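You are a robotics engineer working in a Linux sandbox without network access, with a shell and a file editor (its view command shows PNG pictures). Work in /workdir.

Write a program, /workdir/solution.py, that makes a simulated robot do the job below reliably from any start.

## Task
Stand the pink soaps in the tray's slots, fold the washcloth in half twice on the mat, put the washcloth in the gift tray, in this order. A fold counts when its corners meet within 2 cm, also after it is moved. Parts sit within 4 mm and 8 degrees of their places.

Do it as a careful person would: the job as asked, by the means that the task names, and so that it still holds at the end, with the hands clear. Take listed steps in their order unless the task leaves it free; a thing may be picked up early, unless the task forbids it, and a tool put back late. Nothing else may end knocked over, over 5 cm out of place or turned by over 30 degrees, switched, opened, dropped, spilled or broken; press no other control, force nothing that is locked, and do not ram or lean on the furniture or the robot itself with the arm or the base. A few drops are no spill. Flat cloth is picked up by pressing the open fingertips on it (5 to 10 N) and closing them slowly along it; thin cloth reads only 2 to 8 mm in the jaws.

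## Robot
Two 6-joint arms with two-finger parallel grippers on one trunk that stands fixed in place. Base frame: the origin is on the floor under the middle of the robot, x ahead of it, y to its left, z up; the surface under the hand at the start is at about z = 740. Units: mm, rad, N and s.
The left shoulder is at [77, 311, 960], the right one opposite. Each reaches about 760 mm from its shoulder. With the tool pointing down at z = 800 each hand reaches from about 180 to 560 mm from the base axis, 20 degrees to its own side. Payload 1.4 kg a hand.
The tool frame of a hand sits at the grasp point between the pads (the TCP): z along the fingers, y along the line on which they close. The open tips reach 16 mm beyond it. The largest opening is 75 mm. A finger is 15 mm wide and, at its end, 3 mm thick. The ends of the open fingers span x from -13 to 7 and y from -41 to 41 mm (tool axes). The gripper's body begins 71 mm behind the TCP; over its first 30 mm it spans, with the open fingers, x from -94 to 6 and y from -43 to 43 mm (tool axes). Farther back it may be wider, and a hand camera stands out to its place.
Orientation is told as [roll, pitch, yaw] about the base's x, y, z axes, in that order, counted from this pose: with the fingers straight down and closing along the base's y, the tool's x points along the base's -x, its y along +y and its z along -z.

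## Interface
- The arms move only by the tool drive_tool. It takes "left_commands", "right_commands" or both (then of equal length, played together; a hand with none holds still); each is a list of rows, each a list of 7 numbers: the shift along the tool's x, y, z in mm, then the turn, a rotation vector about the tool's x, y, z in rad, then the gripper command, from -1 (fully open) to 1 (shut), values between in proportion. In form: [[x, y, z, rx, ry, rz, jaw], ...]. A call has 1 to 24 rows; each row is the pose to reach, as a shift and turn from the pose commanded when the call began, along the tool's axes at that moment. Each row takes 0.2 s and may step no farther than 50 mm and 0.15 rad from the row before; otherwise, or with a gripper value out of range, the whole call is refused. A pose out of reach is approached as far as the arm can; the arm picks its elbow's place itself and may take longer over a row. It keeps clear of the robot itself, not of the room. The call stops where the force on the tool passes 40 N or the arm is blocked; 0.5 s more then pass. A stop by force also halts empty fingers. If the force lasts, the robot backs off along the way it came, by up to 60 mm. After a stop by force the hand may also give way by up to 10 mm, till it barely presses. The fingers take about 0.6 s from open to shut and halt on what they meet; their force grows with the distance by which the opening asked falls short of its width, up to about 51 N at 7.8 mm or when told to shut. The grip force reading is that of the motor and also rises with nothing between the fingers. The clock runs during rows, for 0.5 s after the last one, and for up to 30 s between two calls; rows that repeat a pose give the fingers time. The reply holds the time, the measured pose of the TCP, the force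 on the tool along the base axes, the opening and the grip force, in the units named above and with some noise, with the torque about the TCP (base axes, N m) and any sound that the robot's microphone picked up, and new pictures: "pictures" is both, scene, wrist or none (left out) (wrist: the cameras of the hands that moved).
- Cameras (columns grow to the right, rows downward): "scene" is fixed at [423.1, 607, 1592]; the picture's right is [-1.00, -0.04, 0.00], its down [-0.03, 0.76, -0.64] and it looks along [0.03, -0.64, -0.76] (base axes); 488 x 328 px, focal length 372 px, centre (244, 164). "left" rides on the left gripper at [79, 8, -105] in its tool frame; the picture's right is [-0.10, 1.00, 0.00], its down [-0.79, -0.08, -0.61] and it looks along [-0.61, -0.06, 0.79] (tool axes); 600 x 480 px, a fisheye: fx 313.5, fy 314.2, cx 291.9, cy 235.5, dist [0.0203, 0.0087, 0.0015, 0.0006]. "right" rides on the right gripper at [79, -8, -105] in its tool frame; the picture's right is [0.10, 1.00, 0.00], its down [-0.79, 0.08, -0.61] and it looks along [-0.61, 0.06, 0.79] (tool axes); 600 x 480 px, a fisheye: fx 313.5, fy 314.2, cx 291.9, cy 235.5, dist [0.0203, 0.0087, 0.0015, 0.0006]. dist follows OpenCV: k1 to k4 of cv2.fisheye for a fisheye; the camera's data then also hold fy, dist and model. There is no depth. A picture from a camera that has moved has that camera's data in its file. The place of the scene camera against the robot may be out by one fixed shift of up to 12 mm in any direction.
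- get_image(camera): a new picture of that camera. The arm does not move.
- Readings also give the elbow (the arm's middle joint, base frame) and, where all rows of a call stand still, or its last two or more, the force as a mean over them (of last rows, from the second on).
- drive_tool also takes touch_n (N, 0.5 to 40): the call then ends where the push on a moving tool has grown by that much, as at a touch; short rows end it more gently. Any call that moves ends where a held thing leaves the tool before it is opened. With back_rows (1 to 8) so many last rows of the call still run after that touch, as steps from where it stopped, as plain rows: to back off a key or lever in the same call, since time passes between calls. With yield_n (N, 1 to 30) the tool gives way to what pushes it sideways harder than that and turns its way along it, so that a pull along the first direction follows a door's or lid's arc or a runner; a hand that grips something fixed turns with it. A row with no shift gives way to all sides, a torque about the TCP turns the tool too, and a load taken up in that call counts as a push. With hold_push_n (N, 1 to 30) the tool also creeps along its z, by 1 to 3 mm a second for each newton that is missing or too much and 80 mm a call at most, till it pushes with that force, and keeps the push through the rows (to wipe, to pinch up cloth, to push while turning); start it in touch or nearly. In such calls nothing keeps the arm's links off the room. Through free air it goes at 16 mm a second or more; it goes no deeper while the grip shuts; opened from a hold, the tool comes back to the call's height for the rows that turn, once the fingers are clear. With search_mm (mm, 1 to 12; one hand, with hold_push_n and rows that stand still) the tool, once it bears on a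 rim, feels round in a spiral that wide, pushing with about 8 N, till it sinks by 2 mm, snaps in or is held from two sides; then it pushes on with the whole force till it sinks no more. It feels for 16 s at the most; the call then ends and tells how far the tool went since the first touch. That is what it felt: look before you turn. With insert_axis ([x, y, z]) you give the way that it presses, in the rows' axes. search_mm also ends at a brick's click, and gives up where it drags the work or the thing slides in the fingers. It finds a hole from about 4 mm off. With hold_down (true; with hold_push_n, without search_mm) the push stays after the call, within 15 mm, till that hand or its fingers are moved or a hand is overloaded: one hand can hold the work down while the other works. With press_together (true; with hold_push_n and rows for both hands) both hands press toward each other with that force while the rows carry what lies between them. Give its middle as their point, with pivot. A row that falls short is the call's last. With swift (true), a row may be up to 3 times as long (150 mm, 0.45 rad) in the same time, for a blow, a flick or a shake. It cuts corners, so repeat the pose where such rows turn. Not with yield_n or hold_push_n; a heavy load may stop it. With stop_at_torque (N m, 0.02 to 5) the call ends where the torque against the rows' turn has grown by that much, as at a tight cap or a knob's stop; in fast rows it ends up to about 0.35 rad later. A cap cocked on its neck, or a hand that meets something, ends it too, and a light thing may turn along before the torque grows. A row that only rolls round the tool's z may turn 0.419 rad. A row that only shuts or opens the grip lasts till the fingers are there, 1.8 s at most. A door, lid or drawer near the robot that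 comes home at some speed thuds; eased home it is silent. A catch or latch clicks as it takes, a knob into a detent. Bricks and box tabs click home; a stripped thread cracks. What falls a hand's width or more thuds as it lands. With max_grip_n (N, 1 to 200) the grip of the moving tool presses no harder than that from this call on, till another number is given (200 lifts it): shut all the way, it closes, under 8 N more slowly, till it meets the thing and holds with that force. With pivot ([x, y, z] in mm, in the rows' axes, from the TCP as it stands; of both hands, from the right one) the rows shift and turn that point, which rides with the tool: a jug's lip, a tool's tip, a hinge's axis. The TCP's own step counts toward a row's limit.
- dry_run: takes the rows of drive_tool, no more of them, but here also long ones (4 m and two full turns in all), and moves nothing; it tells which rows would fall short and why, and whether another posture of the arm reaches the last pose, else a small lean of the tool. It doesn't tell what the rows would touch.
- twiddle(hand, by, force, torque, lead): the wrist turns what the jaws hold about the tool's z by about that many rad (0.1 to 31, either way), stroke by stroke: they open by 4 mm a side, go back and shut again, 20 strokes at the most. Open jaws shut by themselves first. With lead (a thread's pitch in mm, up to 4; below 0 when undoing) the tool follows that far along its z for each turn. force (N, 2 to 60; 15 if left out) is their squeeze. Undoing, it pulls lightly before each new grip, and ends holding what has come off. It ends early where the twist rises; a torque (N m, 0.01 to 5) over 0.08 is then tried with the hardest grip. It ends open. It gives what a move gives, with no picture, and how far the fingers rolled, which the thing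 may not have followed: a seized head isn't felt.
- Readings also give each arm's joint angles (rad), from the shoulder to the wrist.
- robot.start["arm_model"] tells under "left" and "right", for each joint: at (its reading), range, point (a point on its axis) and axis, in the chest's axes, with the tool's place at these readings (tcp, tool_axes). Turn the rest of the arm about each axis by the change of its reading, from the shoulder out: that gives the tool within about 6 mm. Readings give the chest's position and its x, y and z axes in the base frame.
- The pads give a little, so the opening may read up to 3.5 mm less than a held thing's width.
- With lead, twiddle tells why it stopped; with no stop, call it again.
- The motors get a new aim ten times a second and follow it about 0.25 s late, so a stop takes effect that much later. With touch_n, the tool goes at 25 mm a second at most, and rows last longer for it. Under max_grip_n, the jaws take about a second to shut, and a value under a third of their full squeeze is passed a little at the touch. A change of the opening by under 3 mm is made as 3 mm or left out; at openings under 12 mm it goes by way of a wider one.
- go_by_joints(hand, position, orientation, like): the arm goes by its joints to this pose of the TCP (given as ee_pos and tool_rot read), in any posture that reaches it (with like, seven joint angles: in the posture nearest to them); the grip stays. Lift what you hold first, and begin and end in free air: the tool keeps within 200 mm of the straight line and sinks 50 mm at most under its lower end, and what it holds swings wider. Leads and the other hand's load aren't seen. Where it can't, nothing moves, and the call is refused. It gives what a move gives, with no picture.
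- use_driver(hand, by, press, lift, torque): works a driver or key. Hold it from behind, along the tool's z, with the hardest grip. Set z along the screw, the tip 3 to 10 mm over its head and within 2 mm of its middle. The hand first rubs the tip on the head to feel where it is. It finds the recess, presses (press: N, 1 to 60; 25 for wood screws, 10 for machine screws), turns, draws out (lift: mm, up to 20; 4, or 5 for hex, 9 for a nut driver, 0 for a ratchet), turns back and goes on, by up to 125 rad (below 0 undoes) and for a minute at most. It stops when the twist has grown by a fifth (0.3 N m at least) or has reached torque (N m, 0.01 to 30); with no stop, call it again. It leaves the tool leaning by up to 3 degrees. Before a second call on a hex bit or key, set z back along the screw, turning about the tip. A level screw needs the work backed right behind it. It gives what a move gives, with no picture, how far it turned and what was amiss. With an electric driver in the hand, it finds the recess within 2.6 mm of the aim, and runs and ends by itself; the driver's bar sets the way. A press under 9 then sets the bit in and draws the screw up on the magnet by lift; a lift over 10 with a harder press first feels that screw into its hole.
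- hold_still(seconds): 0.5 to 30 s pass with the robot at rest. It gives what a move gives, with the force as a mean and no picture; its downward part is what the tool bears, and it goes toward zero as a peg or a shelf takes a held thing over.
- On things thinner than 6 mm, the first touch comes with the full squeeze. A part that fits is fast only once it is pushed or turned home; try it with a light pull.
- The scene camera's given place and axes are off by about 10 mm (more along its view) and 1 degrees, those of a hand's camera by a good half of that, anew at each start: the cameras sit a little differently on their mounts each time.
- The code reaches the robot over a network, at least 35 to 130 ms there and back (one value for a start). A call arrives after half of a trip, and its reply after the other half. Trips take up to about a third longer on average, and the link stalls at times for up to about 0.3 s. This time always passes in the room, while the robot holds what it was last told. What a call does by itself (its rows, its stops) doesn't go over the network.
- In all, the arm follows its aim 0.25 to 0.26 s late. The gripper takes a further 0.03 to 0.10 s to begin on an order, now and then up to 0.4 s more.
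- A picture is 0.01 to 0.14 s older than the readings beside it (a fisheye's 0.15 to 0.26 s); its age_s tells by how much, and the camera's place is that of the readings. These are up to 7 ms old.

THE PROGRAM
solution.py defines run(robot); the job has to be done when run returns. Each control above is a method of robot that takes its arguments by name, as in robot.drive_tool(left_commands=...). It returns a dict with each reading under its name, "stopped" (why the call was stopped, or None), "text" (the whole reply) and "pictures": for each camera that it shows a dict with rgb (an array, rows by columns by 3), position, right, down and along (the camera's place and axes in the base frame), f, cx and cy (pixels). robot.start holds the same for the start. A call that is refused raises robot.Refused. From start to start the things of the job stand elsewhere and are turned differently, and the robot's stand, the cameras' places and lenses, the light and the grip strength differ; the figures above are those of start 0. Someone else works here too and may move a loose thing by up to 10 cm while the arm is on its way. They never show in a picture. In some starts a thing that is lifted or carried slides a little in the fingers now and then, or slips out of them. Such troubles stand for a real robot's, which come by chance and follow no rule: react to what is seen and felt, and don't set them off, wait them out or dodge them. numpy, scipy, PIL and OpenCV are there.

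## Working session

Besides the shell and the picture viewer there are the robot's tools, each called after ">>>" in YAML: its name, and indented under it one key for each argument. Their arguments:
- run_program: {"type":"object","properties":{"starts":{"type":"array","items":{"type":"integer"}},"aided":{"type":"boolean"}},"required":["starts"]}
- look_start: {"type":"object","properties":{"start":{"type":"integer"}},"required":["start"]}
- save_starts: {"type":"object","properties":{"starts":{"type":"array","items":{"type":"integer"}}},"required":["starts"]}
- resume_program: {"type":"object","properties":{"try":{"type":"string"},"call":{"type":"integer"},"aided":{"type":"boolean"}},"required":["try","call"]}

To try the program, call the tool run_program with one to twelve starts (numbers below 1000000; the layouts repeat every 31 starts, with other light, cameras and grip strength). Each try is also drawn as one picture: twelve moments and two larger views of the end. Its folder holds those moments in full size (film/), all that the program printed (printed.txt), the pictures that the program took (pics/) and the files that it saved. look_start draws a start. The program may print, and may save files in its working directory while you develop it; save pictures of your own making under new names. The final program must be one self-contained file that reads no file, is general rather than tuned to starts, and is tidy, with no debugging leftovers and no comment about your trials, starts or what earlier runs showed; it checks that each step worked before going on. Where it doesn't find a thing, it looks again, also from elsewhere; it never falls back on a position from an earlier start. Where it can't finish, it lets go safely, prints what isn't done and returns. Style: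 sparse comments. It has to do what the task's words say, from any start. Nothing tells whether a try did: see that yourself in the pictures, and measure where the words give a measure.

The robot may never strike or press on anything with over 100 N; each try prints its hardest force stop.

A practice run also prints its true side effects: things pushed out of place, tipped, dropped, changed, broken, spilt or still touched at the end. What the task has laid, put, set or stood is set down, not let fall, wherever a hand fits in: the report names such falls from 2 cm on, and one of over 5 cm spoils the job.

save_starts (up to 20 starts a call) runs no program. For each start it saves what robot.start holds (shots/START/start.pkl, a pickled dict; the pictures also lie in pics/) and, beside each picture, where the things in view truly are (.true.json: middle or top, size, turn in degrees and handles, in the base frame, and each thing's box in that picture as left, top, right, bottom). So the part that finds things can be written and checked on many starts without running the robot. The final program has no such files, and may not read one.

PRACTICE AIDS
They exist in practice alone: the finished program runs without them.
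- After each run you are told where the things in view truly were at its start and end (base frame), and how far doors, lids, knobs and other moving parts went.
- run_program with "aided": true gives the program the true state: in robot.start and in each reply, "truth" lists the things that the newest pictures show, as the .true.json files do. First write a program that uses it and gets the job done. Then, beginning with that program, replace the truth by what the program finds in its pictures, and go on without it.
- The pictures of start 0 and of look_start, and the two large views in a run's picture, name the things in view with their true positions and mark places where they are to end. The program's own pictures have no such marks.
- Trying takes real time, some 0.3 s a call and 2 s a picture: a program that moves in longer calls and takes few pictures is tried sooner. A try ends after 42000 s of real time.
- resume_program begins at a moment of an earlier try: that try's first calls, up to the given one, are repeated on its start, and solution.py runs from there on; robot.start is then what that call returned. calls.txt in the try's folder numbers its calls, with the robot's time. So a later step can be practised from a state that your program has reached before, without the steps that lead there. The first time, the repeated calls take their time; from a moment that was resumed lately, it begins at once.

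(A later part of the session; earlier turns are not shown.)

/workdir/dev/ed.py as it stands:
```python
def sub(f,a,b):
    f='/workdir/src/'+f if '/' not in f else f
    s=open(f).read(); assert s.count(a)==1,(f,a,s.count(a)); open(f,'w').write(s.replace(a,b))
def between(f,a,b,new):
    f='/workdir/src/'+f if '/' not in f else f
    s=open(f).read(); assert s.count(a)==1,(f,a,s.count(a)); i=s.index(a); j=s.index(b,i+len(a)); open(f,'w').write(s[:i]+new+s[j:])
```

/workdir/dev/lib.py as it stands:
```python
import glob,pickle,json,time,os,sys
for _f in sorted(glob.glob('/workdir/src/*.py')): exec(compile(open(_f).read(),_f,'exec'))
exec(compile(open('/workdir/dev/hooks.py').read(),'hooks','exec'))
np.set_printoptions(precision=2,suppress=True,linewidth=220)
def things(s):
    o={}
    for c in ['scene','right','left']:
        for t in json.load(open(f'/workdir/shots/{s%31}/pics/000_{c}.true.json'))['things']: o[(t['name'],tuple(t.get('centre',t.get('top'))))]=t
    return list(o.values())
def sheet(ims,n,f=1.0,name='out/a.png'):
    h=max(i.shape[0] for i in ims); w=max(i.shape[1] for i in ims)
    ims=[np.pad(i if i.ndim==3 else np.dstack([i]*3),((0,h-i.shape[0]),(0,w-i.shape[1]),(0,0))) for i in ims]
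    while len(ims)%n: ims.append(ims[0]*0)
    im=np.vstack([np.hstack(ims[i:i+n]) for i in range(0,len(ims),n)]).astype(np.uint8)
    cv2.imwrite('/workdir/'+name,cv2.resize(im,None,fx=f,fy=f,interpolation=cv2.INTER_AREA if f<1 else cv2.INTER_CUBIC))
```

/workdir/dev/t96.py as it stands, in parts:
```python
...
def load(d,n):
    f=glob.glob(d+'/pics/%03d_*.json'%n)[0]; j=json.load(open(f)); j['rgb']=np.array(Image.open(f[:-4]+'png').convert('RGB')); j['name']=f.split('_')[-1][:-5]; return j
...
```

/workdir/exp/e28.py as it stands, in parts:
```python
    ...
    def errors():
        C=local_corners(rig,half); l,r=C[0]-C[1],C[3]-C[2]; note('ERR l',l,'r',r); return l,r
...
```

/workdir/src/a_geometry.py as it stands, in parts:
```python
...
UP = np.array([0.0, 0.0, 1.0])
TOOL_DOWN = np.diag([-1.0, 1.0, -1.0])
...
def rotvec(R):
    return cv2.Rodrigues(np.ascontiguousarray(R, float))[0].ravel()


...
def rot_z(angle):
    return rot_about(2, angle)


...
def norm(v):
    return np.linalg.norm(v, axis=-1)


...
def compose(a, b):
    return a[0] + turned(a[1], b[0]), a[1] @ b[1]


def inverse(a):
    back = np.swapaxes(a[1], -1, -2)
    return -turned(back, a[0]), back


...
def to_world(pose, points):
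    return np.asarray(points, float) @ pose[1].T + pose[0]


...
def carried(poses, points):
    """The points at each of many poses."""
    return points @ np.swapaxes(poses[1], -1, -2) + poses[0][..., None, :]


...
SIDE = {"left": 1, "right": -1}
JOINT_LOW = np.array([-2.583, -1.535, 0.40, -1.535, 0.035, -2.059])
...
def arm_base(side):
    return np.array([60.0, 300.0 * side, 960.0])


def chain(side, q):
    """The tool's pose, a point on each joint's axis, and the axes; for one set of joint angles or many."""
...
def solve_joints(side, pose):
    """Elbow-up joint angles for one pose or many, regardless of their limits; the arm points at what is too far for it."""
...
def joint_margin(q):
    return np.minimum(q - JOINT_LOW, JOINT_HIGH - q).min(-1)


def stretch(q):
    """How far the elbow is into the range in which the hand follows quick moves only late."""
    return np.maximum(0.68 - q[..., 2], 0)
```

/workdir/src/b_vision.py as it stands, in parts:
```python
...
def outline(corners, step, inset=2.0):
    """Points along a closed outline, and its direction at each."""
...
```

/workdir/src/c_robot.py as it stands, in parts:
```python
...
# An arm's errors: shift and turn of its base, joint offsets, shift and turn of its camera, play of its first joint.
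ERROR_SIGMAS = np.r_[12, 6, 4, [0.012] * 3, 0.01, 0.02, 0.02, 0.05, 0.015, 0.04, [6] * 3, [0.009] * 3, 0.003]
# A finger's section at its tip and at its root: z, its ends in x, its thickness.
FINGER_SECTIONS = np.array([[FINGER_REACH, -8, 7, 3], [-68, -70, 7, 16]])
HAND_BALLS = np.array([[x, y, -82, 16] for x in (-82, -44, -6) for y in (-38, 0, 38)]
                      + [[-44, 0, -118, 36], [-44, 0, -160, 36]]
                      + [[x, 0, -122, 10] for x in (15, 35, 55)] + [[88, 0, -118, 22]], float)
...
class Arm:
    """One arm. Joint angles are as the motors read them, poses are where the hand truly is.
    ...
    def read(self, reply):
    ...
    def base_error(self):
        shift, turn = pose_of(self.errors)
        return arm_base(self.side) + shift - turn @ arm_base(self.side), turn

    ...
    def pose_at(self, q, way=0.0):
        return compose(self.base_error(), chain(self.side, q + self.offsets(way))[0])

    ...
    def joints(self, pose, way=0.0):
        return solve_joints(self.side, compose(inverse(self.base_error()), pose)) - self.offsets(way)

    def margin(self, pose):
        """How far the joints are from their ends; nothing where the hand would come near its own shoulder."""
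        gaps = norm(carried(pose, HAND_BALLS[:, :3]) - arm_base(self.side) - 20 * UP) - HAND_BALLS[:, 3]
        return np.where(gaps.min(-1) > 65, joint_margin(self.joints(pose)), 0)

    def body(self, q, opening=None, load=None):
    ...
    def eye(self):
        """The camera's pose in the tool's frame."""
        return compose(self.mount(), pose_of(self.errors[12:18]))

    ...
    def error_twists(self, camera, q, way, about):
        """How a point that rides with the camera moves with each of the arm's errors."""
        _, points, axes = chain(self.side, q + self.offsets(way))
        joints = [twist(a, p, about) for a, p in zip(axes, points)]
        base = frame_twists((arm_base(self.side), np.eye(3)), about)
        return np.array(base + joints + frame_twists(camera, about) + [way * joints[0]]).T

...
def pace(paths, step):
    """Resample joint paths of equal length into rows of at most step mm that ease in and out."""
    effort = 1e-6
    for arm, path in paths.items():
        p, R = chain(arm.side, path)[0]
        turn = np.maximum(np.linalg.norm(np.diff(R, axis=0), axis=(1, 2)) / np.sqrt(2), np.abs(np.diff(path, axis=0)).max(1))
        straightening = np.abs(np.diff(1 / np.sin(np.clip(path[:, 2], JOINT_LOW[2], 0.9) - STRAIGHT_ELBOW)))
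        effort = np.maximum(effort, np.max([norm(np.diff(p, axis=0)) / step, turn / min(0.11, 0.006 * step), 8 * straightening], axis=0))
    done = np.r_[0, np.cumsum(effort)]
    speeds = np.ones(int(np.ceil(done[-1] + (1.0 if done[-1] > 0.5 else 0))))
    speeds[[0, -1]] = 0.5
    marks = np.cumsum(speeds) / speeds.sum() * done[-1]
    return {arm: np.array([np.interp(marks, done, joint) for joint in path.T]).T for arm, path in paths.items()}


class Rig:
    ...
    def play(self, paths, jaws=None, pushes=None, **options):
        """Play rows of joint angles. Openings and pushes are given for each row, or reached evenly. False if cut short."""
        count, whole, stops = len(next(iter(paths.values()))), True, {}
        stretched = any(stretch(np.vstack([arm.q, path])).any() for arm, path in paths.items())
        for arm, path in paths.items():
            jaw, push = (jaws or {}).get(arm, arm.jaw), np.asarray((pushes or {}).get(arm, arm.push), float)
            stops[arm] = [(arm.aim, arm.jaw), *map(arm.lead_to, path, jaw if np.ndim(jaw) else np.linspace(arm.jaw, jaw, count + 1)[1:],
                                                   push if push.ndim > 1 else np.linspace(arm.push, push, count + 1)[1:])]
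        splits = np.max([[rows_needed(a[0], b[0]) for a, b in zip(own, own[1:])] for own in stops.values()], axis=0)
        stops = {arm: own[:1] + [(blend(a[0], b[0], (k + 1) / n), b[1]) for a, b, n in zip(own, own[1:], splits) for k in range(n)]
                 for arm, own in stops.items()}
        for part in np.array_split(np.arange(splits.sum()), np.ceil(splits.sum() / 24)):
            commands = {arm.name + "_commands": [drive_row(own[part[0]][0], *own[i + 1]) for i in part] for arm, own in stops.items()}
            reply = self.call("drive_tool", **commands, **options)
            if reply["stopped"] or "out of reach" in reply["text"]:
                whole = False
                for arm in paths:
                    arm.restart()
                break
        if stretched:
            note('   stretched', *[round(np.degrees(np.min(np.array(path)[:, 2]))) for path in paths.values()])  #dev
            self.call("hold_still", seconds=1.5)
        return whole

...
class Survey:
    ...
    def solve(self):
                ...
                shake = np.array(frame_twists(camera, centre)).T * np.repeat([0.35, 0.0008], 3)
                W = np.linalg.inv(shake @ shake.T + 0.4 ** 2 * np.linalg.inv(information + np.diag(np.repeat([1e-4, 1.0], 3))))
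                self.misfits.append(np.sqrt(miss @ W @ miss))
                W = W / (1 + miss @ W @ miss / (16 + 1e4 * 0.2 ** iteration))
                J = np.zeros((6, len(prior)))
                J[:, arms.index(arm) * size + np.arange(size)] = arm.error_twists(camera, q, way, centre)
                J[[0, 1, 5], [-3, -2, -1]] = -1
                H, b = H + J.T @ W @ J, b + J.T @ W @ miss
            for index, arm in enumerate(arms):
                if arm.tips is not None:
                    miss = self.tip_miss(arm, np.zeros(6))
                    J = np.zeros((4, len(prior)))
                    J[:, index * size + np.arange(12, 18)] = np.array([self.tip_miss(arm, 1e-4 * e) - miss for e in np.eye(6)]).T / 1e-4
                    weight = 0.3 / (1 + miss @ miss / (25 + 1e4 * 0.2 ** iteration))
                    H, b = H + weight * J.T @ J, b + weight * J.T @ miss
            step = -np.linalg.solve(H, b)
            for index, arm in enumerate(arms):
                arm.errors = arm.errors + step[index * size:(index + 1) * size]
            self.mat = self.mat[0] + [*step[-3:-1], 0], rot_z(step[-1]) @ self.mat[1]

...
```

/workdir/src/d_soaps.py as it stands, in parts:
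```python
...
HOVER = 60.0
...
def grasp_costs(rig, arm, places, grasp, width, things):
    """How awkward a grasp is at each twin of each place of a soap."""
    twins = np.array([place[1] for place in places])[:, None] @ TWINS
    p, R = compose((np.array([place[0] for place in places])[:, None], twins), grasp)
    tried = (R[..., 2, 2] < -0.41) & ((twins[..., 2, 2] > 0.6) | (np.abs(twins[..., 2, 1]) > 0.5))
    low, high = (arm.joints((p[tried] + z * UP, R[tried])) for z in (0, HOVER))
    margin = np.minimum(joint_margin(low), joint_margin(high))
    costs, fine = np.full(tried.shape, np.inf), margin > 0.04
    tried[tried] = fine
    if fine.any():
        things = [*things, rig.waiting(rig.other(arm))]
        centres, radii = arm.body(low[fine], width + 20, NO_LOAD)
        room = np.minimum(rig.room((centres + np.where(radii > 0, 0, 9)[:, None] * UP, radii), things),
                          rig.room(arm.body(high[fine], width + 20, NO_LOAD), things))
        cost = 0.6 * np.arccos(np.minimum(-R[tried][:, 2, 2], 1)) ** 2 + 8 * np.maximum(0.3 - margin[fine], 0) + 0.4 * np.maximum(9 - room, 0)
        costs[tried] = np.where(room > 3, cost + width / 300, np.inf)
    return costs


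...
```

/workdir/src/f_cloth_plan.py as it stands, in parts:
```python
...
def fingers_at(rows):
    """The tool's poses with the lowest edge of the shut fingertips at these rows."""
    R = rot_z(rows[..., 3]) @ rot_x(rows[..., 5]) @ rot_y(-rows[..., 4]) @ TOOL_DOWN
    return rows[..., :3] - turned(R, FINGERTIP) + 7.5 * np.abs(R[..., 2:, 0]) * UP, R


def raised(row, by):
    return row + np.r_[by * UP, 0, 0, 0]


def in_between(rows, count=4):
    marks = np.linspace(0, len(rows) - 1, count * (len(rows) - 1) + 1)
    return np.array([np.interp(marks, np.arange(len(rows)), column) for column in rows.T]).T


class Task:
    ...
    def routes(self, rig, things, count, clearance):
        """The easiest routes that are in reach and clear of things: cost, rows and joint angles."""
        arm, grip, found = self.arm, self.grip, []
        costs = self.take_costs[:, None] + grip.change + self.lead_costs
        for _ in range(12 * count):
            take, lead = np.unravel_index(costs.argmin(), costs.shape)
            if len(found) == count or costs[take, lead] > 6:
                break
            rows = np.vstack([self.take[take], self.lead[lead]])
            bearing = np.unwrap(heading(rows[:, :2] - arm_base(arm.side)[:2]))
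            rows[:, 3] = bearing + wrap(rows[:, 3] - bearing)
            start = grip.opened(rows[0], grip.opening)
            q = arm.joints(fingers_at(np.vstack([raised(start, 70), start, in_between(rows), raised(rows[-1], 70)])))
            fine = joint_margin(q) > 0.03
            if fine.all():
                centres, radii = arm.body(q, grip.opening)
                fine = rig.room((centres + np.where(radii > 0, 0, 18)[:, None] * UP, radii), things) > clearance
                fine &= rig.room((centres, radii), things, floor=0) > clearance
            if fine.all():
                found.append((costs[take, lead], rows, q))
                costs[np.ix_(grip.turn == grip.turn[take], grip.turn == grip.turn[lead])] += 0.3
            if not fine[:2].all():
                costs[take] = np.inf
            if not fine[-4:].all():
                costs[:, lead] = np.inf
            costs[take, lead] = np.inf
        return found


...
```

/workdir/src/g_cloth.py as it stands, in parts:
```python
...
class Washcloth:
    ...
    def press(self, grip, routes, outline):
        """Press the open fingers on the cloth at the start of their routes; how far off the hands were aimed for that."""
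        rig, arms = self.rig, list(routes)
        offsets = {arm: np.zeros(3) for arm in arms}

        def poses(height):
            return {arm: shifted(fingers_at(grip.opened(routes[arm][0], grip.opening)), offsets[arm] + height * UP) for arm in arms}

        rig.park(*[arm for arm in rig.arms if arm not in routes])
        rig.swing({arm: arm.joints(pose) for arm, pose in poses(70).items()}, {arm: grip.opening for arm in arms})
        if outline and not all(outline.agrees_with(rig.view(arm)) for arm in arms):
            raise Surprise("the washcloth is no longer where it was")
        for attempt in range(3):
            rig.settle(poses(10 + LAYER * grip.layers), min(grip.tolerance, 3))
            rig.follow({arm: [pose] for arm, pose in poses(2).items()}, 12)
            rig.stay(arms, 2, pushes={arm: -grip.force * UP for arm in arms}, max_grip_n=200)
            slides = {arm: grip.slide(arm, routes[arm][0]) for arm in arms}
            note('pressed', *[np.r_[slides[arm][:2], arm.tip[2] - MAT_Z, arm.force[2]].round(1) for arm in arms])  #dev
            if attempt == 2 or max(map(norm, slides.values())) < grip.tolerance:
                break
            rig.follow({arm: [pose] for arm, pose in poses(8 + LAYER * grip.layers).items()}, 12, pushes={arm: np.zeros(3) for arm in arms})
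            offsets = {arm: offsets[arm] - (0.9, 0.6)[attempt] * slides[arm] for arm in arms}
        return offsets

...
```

>>> run_program:
  starts: [174]
  aided: true

```text
start 174: the program ran to its end; ended at 203 s after 122 calls; force stops 0; side effects: none; picture: runs/095_start174/film.png
truly, at the start (base frame, mm): gift tray middle [592.0, -303.0, 756.0], turned 124.0 degrees; guest soap middle [688.0, 168.0, 767.0], turned 155.0 degrees; guest soap middle [394.0, 199.0, 767.0], turned 39.0 degrees; guest soap middle [580.0, 286.0, 767.0], turned -46.0 degrees; guest soap middle [541.0, 206.0, 767.0], turned -91.0 degrees; washcloth middle [441.0, -27.0, 760.0], its own corners [[454.0, -25.0, 745.0], [529.0, -109.0, 745.0], [321.0, -20.0, 745.0], [446.0, 112.0, 746.0]], 40% lying open; mat top [488.0, -40.0, 742.0], turned -90.0 degrees; gift tray top [611.0, -331.0, 746.0], turned 124.0 degrees; brown mailer front wall middle [368.0, 540.0, 741.0], turned to 0.0 degrees (shut 90.0, open 0.0); brown mailer right front ear middle [369.0, 433.0, 741.0], turned to -0.0 degrees (shut 90.0, open 0.0); brown mailer middle [447.0, 540.0, 741.0], turned -90.0 degrees; brown mailer right outer wall middle [447.0, 424.0, 741.0], turned to -0.0 degrees (shut 90.0, open 0.0); brown mailer left front ear middle [369.0, 647.0, 741.0], turned to -0.0 degrees (shut 90.0, open 0.0); brown mailer right wall top middle [447.0, 393.0, 741.0], turned to -0.0 degrees (shut 90.0, open 0.0); brown mailer right inner wall middle [447.0, 363.0, 741.0], turned to -0.0 degrees (shut 90.0, open 0.0); brown mailer left outer wall middle [447.0, 656.0, 741.0], turned to -0.0 degrees (shut 90.0, open 0.0)
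truly, at the end (base frame, mm): gift tray middle [592.0, -303.0, 756.0], turned 124.0 degrees; guest soap middle [688.0, 168.0, 767.0], turned 155.0 degrees; guest soap middle [394.0, 199.0, 767.0], turned 39.0 degrees; guest soap middle [580.0, 286.0, 767.0], turned -46.0 degrees; guest soap middle [541.0, 206.0, 767.0], turned -91.0 degrees; washcloth middle [441.0, -27.0, 760.0], its own corners [[454.0, -25.0, 745.0], [529.0, -109.0, 745.0], [321.0, -20.0, 745.0], [446.0, 112.0, 746.0]], 40% lying open; mat top [488.0, -40.0, 742.0], turned -90.0 degrees; gift tray top [611.0, -331.0, 746.0], turned 124.0 degrees; brown mailer right front ear middle [369.0, 433.0, 741.0], turned to -0.0 degrees (shut 90.0, open 0.0); brown mailer right inner wall middle [447.0, 363.0, 741.0], turned to -0.0 degrees (shut 90.0, open 0.0); brown mailer right wall top middle [447.0, 393.0, 741.0], turned to -0.0 degrees (shut 90.0, open 0.0); brown mailer right outer wall middle [447.0, 424.0, 741.0], turned to -0.0 degrees (shut 90.0, open 0.0); brown mailer front wall middle [368.0, 540.0, 741.0], turned to 0.0 degrees (shut 90.0, open 0.0); banded soap bar middle [448.0, 270.0, 755.0], turned -4.0 degrees; brown mailer middle [447.0, 540.0, 741.0], turned -90.0 degrees; brown mailer right back ear middle [525.0, 433.0, 741.0], turned to 0.0 degrees (shut 90.0, open 0.0)
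truly, parts that move: brown mailer front wall turns from 90 (shut) to 0 (open) degrees: 0 at the start, 0 to 0 on the way, 0 at the end; brown mailer right front ear turns from 90 (shut) to 0 (open) degrees: -0 at the start, -0 to -0 on the way, -0 at the end; brown mailer right outer wall turns from 90 (shut) to 0 (open) degrees: -0 at the start, -0 to -0 on the way, -0 at the end; brown mailer left front ear turns from 90 (shut) to 0 (open) degrees: -0 at the start, -0 to -0 on the way, -0 at the end; brown mailer right wall top turns from 90 (shut) to 0 (open) degrees: -0 at the start, -0 to -0 on the way, -0 at the end; brown mailer right inner wall turns from 90 (shut) to 0 (open) degrees: -0 at the start, -0 to -0 on the way, -0 at the end; brown mailer left outer wall turns from 90 (shut) to 0 (open) degrees: -0 at the start, -0 to -0 on the way, -0 at the end; brown mailer right back ear turns from 90 (shut) to 0 (open) degrees: 0 at the start, 0 to 0 on the way, 0 at the end
```

```bash
cd /workdir; cut -c1-260 runs/095_start174/log.txt
```

```text
[24 32s] left errors [ 4.6  -0.39 -2.16] [ 1.17 -0.19  0.   -0.    0.05  0.55  6.92  1.44 -1.18] [-2.22  2.75 -1.19] [-0.06 -0.25  0.43 -0.16] misfits [ 5.37  3.21  2.75  2.64  1.79  2.86 11.08  2.56] mat [463.51 -34.32 742.  ] 0.21
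[44 71s] right errors [-12.9    2.6    2.79] [-0.29 -0.43  0.3   0.21  0.36  0.59 -1.01  0.62 -0.41] [ 5.13  5.45 -2.22] [-0.19  0.18  0.26 -0.11] misfits [ 5.37  3.24  2.73  2.66  1.8   2.81 11.09  2.58  2.38  3.94  2.59  1.64  3.06  1.6   2.51  3.74  2.48] m
[48 83s] arrive [  1.9  57.7  47.   60.2  80.9 -41.1] aim-q [ 0.1  0.3 -1.   0.8  0.1  0.1] off [26.7 -3.4  0.1] 102 age 0.19
[50 86s]   wait [  1.9  57.6  46.8  60.1  80.9 -41.1] aim-q [ 0.1  0.4 -0.8  0.9  0.1  0.1] off [6.2 1.3 0.6] 184 age 0.19
[52 88s]   wait [  1.9  57.7  46.7  60.1  80.9 -41.1] aim-q [ 0.1  0.3 -0.7  0.9  0.1  0.1] off [6.2 1.3 0.6] 174 age 0.18
[55 92s]   at -25 [  1.9  49.9  61.   54.1  80.9 -41.2] aim-q [-0.  -0.5  0.9 -0.9  0.   0.2] off [2.9 1.1 0.1] 185 age 0.17
[58 97s]   at -60 [  1.6  40.9  77.   47.2  80.9 -41.4] aim-q [ 0.2 -0.4  0.6 -0.7  0.   0.4] off [ 1.4  2.2 -0. ] 143 age 0.19
[61 101s]   at -25 [  1.6  49.2  61.6  53.6  80.9 -41.2] aim-q [ 0.   0.2  0.3 -0.4  0.   0.2] off [1.3 2.5 0.2] 186 age 0.16
[64 106s]   at 0 [  1.6  58.1  45.5  60.8  80.9 -41.2] aim-q [ 0.  -0.4  1.2 -0.7  0.   0.1] off [6.9 2.2 0.5] 177 age 0.16
[66 115s]   ! ['stops so far: 1', 'stopped in row 18 (left hand): the arm was blocked; the commanded pose is now the measured one']
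[67 115s] arrive [10.  64.  43.3 33.3 79.  -9.7] aim-q [0. 0. 0. 0. 0. 0.] off [34.6 -9.3  0.2] 105 age 0.17
[69 117s]   wait [10.  64.  42.6 33.3 79.  -9.7] aim-q [0.  0.  0.7 0.  0.  0. ] off [14.8 -0.   0.6] 118 age 0.17
[71 120s]   wait [10.  64.  42.6 33.3 79.  -9.7] aim-q [-0.   0.1  0.7  0.   0.   0. ] off [15.2 -0.3  0.5] 113 age 0.18
[74 125s]   at -25 [  9.8  54.7  57.8  25.   78.7 -10. ] aim-q [0.  0.5 1.6 0.3 0.3 0.3] off [6.6 0.9 0.5] 133 age 0.17
[77 129s]   at -60 [  9.5  45.5  75.3  16.8  78.6 -10.1] aim-q [-0.   0.7  0.6  0.9  0.3  0.2] off [4.8 0.3 0.1] 136 age 0.17
[80 134s]   at -25 [  9.7  53.9  59.5  23.4  78.7 -10. ] aim-q [-0.1  1.3 -0.1  1.9  0.3  0.3] off [2.5 2.4 0.1] 149 age 0.17
[83 139s]   at 0 [10.  62.9 42.1 32.  78.8 -9.8] aim-q [-0.1  1.1  0.5  1.3  0.2  0.1] off [11.1  0.1  0.5] 131 age 0.18
[86 147s] arrive [ 12.   32.6 104.   -2.6 128.8  42.3] aim-q [-0.   0.4  0.   0.6  0.2 -0.3] off [1.  4.  1.3] 83 age 0.18
[88 150s]   wait [ 12.   32.8 103.8  -2.6 128.8  42.3] aim-q [-0.   0.2  0.2  0.6  0.2 -0.3] off [1.  4.4 1.4] 83 age 0.18
[90 152s]   wait [ 12.   32.8 103.8  -2.6 128.8  42.3] aim-q [-0.   0.2  0.2  0.6  0.2 -0.3] off [0.6 4.2 1.6] 79 age 0.17
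[93 156s]   at -25 [ 12.6  28.4 110.7  -4.6 129.2  43.4] aim-q [ 0.1  0.   0.2 -0.3  0.  -0.5] off [1.7 4.6 1.4] 82 age 0.17
[96 160s]   at -60 [ 13.5  22.5 120.2  -8.  129.8  43.9] aim-q [ 0.2 -0.1 -0.   0.6  0.   0.1] off [1.7 4.8 2. ] 87 age 0.18
[99 165s]   at -25 [ 12.4  28.2 111.3  -5.6 129.3  43.1] aim-q [-0.   0.3 -0.4  0.7 -0.1 -0.2] off [0.3 4.3 1.2] 109 age 0.17
[102 169s]   at 0 [ 11.8  32.6 103.9  -3.  128.9  42.6] aim-q [-0.1  0.2 -0.1  0.4 -0.1 -0.4] off [0.6 4.7 1.2] 82 age 0.17
[105 177s] arrive [ 4.9 46.6 68.2 56.  86.8 94.2] aim-q [ 0.1  0.4 -0.2  1.   0.2 -0.2] off [ 2.1  3.8 -0.1] 135 age 0.17
[107 180s]   wait [ 4.9 46.6 68.2 56.  86.8 94.2] aim-q [ 0.1  0.4 -0.2  1.   0.2 -0.2] off [2.7 3.6 0. ] 126 age 0.19
[109 182s]   wait [ 4.9 46.6 68.2 56.  86.8 94.2] aim-q [ 0.1  0.4 -0.2  1.   0.2 -0.2] off [ 2.7  3.6 -0.1] 138 age 0.19
[112 186s]   at -25 [ 4.4 41.1 78.3 51.7 86.5 93.9] aim-q [ 0.  -0.5  0.4 -0.2  0.3 -0.1] off [2.3 3.8 0.2] 155 age 0.18
[115 190s]   at -60 [ 3.9 33.4 91.1 46.4 86.6 93.5] aim-q [-0.1 -0.3  0.2  0.2  0.2 -0.2] off [1.6 3.7 0.1] 146 age 0.16
[118 194s]   at -25 [ 4.6 40.6 78.7 51.3 86.6 94. ] aim-q [-0.  -0.   0.   0.2  0.2 -0.2] off [1.2 3.1 0.1] 158 age 0.16
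[121 199s]   at 0 [ 5.  46.5 68.1 55.9 86.6 94.4] aim-q [-0.   0.1  0.1  0.1  0.2 -0.2] off [ 2.2  3.4 -0. ] 125 age 0.17
```

```bash
cd /workdir; cat > dev/t100.py <<'E'
# absolute errors of the arms from the logs
exec(open('/workdir/dev/lib.py').read())
import re,glob
rows={}
for f in sorted(glob.glob('/workdir/runs/*/log.txt')):
    S=int(re.search(r'start(\d+)',f).group(1))
    if int(f.split('/')[-2][:3])<33: continue
    for l in open(f):
        m=re.search(r"\] (left|right) errors \[(.*?)\] \[(.*?)\] \[(.*?)\] \[(.*?)\] misfits .* mat \[(.*?)\] (\S+)",l)
        if not m: continue
        a,b,c,d,mat=(np.array(m.group(k).split(),float) for k in range(2,7)); yaw=np.radians(float(m.group(7)))
        true=np.array(min(_MATS,key=lambda p:norm(p-mat*[1,1,0])),float); true[2]=742
        fix=compose((true,rot_z(np.round(yaw/(np.pi/4))*np.pi/4)),inverse((mat,rot_z(yaw))))
        rows[S,m.group(1)]=(np.r_[a,np.radians(b),c,np.radians(d)],fix,true-mat)
data=[]
for (S,name),(e,fix,dm) in rows.items():
    arm=Arm.__new__(Arm); arm.side=SIDE[name]; arm.errors=e
    B=compose(fix,arm.base_error()); shift=to_world(B,arm_base(arm.side))-arm_base(arm.side)
    data.append((S,arm.side,shift,rotvec(B[1]),e[6:12],arm,fix,dm))
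pickle.dump([(d[0],d[1],d[5].errors,d[6]) for d in data],open('/workdir/ck/errors.pkl','wb'))
print(len(data))
X=np.array([np.r_[d[3],d[4]] for d in data]); Y=np.array([d[2] for d in data]); side=np.array([d[1] for d in data])
print('shift mean',Y.mean(0),'sd',Y.std(0),'max',Y.max(0),'min',Y.min(0)); print('angles sd',np.degrees(X.std(0)),'mean',np.degrees(X.mean(0)))
print('mat error sd',np.std([d[7] for d in data],0))
for s in (1,-1):
    A=np.c_[X[side==s],np.ones((side==s).sum())]; K=np.linalg.lstsq(A,Y[side==s],rcond=None)[0]
    print(s,'mm per rad\n',K.T.round(),'\nresidual',(Y[side==s]-A@K).std(0))
E
python3 dev/t100.py
```

```text
152
shift mean [1.45 0.14 0.74] sd [9.37 2.18 2.  ] max [30.32  7.2   6.33] min [-18.3   -5.31  -6.53]
angles sd [0.47 0.32 0.33 0.11 0.33 0.43 2.27 1.29 2.07] mean [ 0.03 -0.46  0.12 -0.01  0.33  0.33  0.17 -0.15 -0.68]
mat error sd [7.12 3.79 0.  ]
1 mm per rad
 [[  56.   42. -205.  392.   24.  271.  226.  -60.   -7.   -1.]
 [ -36.   16. -395.  292.   30.    8.   -4. -167.   39.    1.]
 [ 174.  343.  -40.  210.  356.  189.  -40.   -3.    1.   -1.]] 
residual [0.83 0.61 0.59]
-1 mm per rad
 [[  13.   30.   73.   -8.   49.  285.  230.  -13.    1.   -1.]
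 [  14.  -68. -282. -256.  -53.   13.   -2.  137.  -36.   -1.]
 [-122.  340.  -15.   39.  317.  155.  -43.    3.    1.   -0.]] 
residual [0.5  0.39 0.5 ]
```

```bash
cd /workdir; cat > dev/t101.py <<'E'
exec(open('/workdir/dev/lib.py').read())
from scipy.optimize import least_squares
D=pickle.load(open('/workdir/ck/errors.pkl','rb'))
def misses(q,sides=(1,-1)):
    out=[]
    for S,side,e,fix in D:
        if side not in sides: continue
        a=Arm.__new__(Arm); a.side=side; a.errors=e
        out.append(compose(fix,a.pose_at(q))[0]-chain(side,q)[0][0])
    return np.array(out)
q0=np.radians([20,10,100,70,90,20.])
for sides in ((1,),(-1,),(1,-1)):
    r=least_squares(lambda q:np.r_[(misses(q,sides)-misses(q,sides).mean(0)).ravel(),(q-q0)*0.5],q0); m=misses(r.x,sides)
    print(sides,np.degrees(r.x).round(1),r.x,chain(sides[0],r.x)[0][0],'mean',m.mean(0),'sd',m.std(0),'max',np.abs(m).max(0))
for p in ([380,300,925],[400,300,925],[390,280,920]):
    q=solve_joints(1,(np.array(p,float),TOOL_DOWN)); m=misses(q); print(p,q,'mean',m.mean(0),'sd',m.std(0),'max',np.abs(m).max(0))
sx=np.array([to_world(compose(fix,(e[:3],np.eye(3))),[0,0,0])[0] for S,side,e,fix in D]); print(np.percentile(sx,[0,5,25,50,75,90,95,100]))
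E
python3 dev/t101.py; grep -n "joint_margin\|stretch(\|\.margin(" src/*.py | cut -c1-190
```

```text
(1,) [ 1.9 40.7 68.2 69.7 84.3  4.8] [0.03 0.71 1.19 1.22 1.47 0.08] [464.84 266.4  897.81] mean [-0.93  1.71  0.93] sd [1.16 0.68 0.99] max [4.26 3.39 4.07]
(-1,) [-1.  29.3 85.4 66.7 89.3 -4.6] [-0.02  0.51  1.49  1.16  1.56 -0.08] [ 406.95 -307.3   903.02] mean [-0.31 -0.71  0.52] sd [0.58 0.54 0.73] max [1.8  2.65 2.11]
(1, -1) [ 0.7 27.3 67.  84.6 88.2  4.6] [0.01 0.48 1.17 1.48 1.54 0.08] [410.59 286.95 995.12] mean [-0.48  0.28  0.66] sd [1.11 0.77 1.  ] max [4.9  2.36 5.01]
[380, 300, 925] [-0.    0.37  1.61  1.17  1.57  0.  ] mean [-0.76  0.24  0.73] sd [1.03 1.09 1.08] max [4.7  2.64 5.83]
[400, 300, 925] [-0.    0.45  1.5   1.2   1.57  0.  ] mean [-0.71  0.28  0.76] sd [1.02 1.08 1.07] max [4.61 2.6  5.75]
[390, 280, 920] [0.05 0.41 1.56 1.16 1.57 0.05] mean [-0.75  0.32  0.61] sd [1.   1.36 1.02] max [4.47 3.27 5.35]
[-17.1  -12.33  -3.54   2.6    7.53  10.88  12.92  29.22]
src/a_geometry.py:209:def joint_margin(q):
src/a_geometry.py:213:def stretch(q):
src/c_robot.py:98:        return np.where(gaps.min(-1) > 65, joint_margin(self.joints(pose)), 0)
src/c_robot.py:218:        stretched = any(stretch(np.vstack([arm.q, path])).any() for arm, path in paths.items())
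src/c_robot.py:250:        if joint_margin(np.array(path)).min() < -0.12 or norm(arm.pose_at(path[-1])[0] - stops[-1][0]) > 20:
src/c_robot.py:289:                if joint_margin(path).min() >= min(0.0, joint_margin(straight).min()):
src/c_robot.py:354:        q, fine = arm.joints(poses), arm.margin(poses) > 0.1
src/c_robot.py:364:            best = np.argmax(3 * worth @ need / need.sum() + (1 if radius else 2) * apart - 0.12 * norm(q - arm.q) - 3 * stretch(q))
src/c_robot.py:381:        q, fine = arm.joints(poses), (arm.margin(poses) > 0.08) & np.isfinite(costs[some])
src/c_robot.py:385:        costs = np.where(fine, costs[some] + 0.04 * norm(q - arm.q) + stretch(q), np.inf)
src/c_robot.py:462:            if joint_margin(q) > 0.12 and aim[2] < -0.6 and eye[2] > 900 and pose[0][0] > 240 and abs(q[5]) < 1.5 and q[0] > -0.3 and q[2] > 0.8:
src/d_soaps.py:41:    margin = np.minimum(joint_margin(low), joint_margin(high))
src/f_cloth_plan.py:107:        margin = self.arm.margin(fingers_at(rows)).min(-1)
src/f_cloth_plan.py:126:            fine = joint_margin(q) > 0.03
```

```bash
cd /workdir; cp -r src old/src_0725; python3 - <<'E'
exec(open('dev/ed.py').read())
between('a_geometry.py','''def stretch(q):''','''np.maximum(0.68 - q[..., 2], 0)''','XXX')
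sub('a_geometry.py','''XXXnp.maximum(0.68 - q[..., 2], 0)


''','')
sub('c_robot.py','''ERROR_SIGMAS = np.r_[12, 6, 4, [0.012] * 3, 0.01, 0.02, 0.02, 0.05, 0.015, 0.04, [6] * 3, [0.009] * 3, 0.003]
''','''ERROR_SIGMAS = np.r_[20, 6, 4, [0.012] * 3, 0.01, 0.02, 0.02, 0.05, 0.015, 0.04, [6] * 3, [0.009] * 3, 0.003]
# In this middling posture the errors cancel at the grasp point.
TRUEST = np.array([0.0, 0.45, 1.5, 1.2, np.pi / 2, 0.0])
''')
sub('c_robot.py','''    def margin(self, pose):
        """How far the joints are from their ends; nothing where the hand would come near its own shoulder."""
        gaps = norm(carried(pose, HAND_BALLS[:, :3]) - arm_base(self.side) - 20 * UP) - HAND_BALLS[:, 3]
        return np.where(gaps.min(-1) > 65, joint_margin(self.joints(pose)), 0)
''','''    def leeway(self, pose):
        """How far the joints are from their ends, both as they are read and as they truly stand."""
        return np.minimum(joint_margin(self.joints(pose)), joint_margin(solve_joints(self.side, pose)))

    def margin(self, pose):
        """The leeway; none where the hand would come near its own shoulder."""
        gaps = norm(carried(pose, HAND_BALLS[:, :3]) - arm_base(self.side) - 20 * UP) - HAND_BALLS[:, 3]
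        return np.where(gaps.min(-1) > 65, self.leeway(pose), 0)

    def elbow(self, q):
        """The elbow's angle as it is read or as it truly stands, whichever is the straighter."""
        return np.minimum(q[..., 2], solve_joints(self.side, self.pose_at(q))[..., 2])

    def stretch(self, q):
        """How far the elbow is into the range in which the hand follows its readings only late."""
        return np.maximum(0.7 - self.elbow(q), 0)
''')
sub('c_robot.py','np.clip(path[:, 2], JOINT_LOW[2], 0.9)','np.clip(arm.elbow(path), JOINT_LOW[2], 0.9)')
sub('c_robot.py','any(stretch(np.vstack([arm.q, path])).any()','any(arm.stretch(np.vstack([arm.q, path])).any()')
sub('c_robot.py','''[round(np.degrees(np.min(np.array(path)[:, 2]))) for path in paths.values()]''','''[round(np.degrees(arm.elbow(np.array(path)).min())) for arm, path in paths.items()]''')
sub('c_robot.py','- 3 * stretch(q))','- 3 * arm.stretch(q))')
sub('c_robot.py','+ stretch(q), np.inf)','+ arm.stretch(q), np.inf)')
sub('c_robot.py','''                if joint_margin(path).min() >= min(0.0, joint_margin(straight).min()):
''','''                if arm.leeway(arm.pose_at(path)).min() >= min(0.0, arm.leeway(arm.pose_at(straight)).min()):
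''')
sub('c_robot.py','q[2] > 0.8:','q[2] > 1.1:')
sub('c_robot.py','''            for index, arm in enumerate(arms):
                if arm.tips is not None:
''','''            for index, arm in enumerate(arms):
                pose = arm.pose_at(TRUEST)
                J = np.zeros((3, len(prior)))
                J[:, index * size + np.arange(12)] = arm.error_twists(pose, TRUEST, 0, pose[0])[:3, :12]
                H, b = H + 0.4 * J.T @ J, b + 0.4 * J.T @ (pose[0] - chain(arm.side, TRUEST)[0][0])
                if arm.tips is not None:
''')
sub('d_soaps.py','''    low, high = (arm.joints((p[tried] + z * UP, R[tried])) for z in (0, HOVER))
    margin = np.minimum(joint_margin(low), joint_margin(high))
''','''    poses = [(p[tried] + z * UP, R[tried]) for z in (0, HOVER)]
    (low, high), margin = map(arm.joints, poses), np.minimum(*map(arm.leeway, poses))
''')
sub('f_cloth_plan.py','''            q = arm.joints(fingers_at(np.vstack([raised(start, 70), start, in_between(rows), raised(rows[-1], 70)])))
            fine = joint_margin(q) > 0.03
''','''            poses = fingers_at(np.vstack([raised(start, 70), start, in_between(rows), raised(rows[-1], 70)]))
            q, fine = arm.joints(poses), arm.leeway(poses) > 0.03
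''')
sub('g_cloth.py','''        if outline and not all(outline.agrees_with''','''        if outline and not self.surprises and not all(outline.agrees_with''')
E
tail -12 src/a_geometry.py; head -4 src/b_vision.py; cat dev/lib.py; ls runs/*/k*tour_left.pkl | wc -l; grep -ln "tour_" dev/*.py
```

```text
    bend = np.arccos(np.clip(cosine, -1, 0.996))
    q2 = np.arctan2(r, z) - np.arctan2(fore * np.sin(bend), UPPER_ARM + fore * np.cos(bend))
    q3 = bend + STRAIGHT_ELBOW
    return np.stack([-side * azimuth, q2, q3, pitch - q2 - q3 + np.pi / 2,
                     np.pi / 2 + side * np.arcsin(np.clip(M[..., 1, 0], -1, 1)),
                     -side * np.arctan2(-M[..., 1, 2], M[..., 1, 1])], -1)


def joint_margin(q):
    return np.minimum(q - JOINT_LOW, JOINT_HIGH - q).min(-1)


# ---------------------------------------------------------------- pictures

def sample(image, pixels):
    pixels = np.asarray(pixels, np.float32)
import glob,pickle,json,time,os,sys
for _f in sorted(glob.glob('/workdir/src/*.py')): exec(compile(open(_f).read(),_f,'exec'))
exec(compile(open('/workdir/dev/hooks.py').read(),'hooks','exec'))
np.set_printoptions(precision=2,suppress=True,linewidth=220)
def things(s):
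    o={}
    for c in ['scene','right','left']:
        for t in json.load(open(f'/workdir/shots/{s%31}/pics/000_{c}.true.json'))['things']: o[(t['name'],tuple(t.get('centre',t.get('top'))))]=t
    return list(o.values())
def sheet(ims,n,f=1.0,name='out/a.png'):
    h=max(i.shape[0] for i in ims); w=max(i.shape[1] for i in ims)
    ims=[np.pad(i if i.ndim==3 else np.dstack([i]*3),((0,h-i.shape[0]),(0,w-i.shape[1]),(0,0))) for i in ims]
    while len(ims)%n: ims.append(ims[0]*0)
    im=np.vstack([np.hstack(ims[i:i+n]) for i in range(0,len(ims),n)]).astype(np.uint8)
    cv2.imwrite('/workdir/'+name,cv2.resize(im,None,fx=f,fy=f,interpolation=cv2.INTER_AREA if f<1 else cv2.INTER_CUBIC))
108
dev/t16.py
dev/t45.py
dev/t46.py
dev/t50.py
dev/t61.py
dev/t8.py
```

```bash
cd /workdir && wc -l src/*.py && python3 dev/build.py dev
```

```text
   212 src/a_geometry.py
   549 src/b_vision.py
   566 src/c_robot.py
   485 src/d_soaps.py
   190 src/e_cloth_sight.py
   247 src/f_cloth_plan.py
   430 src/g_cloth.py
    21 src/h_main.py
  2700 total
```

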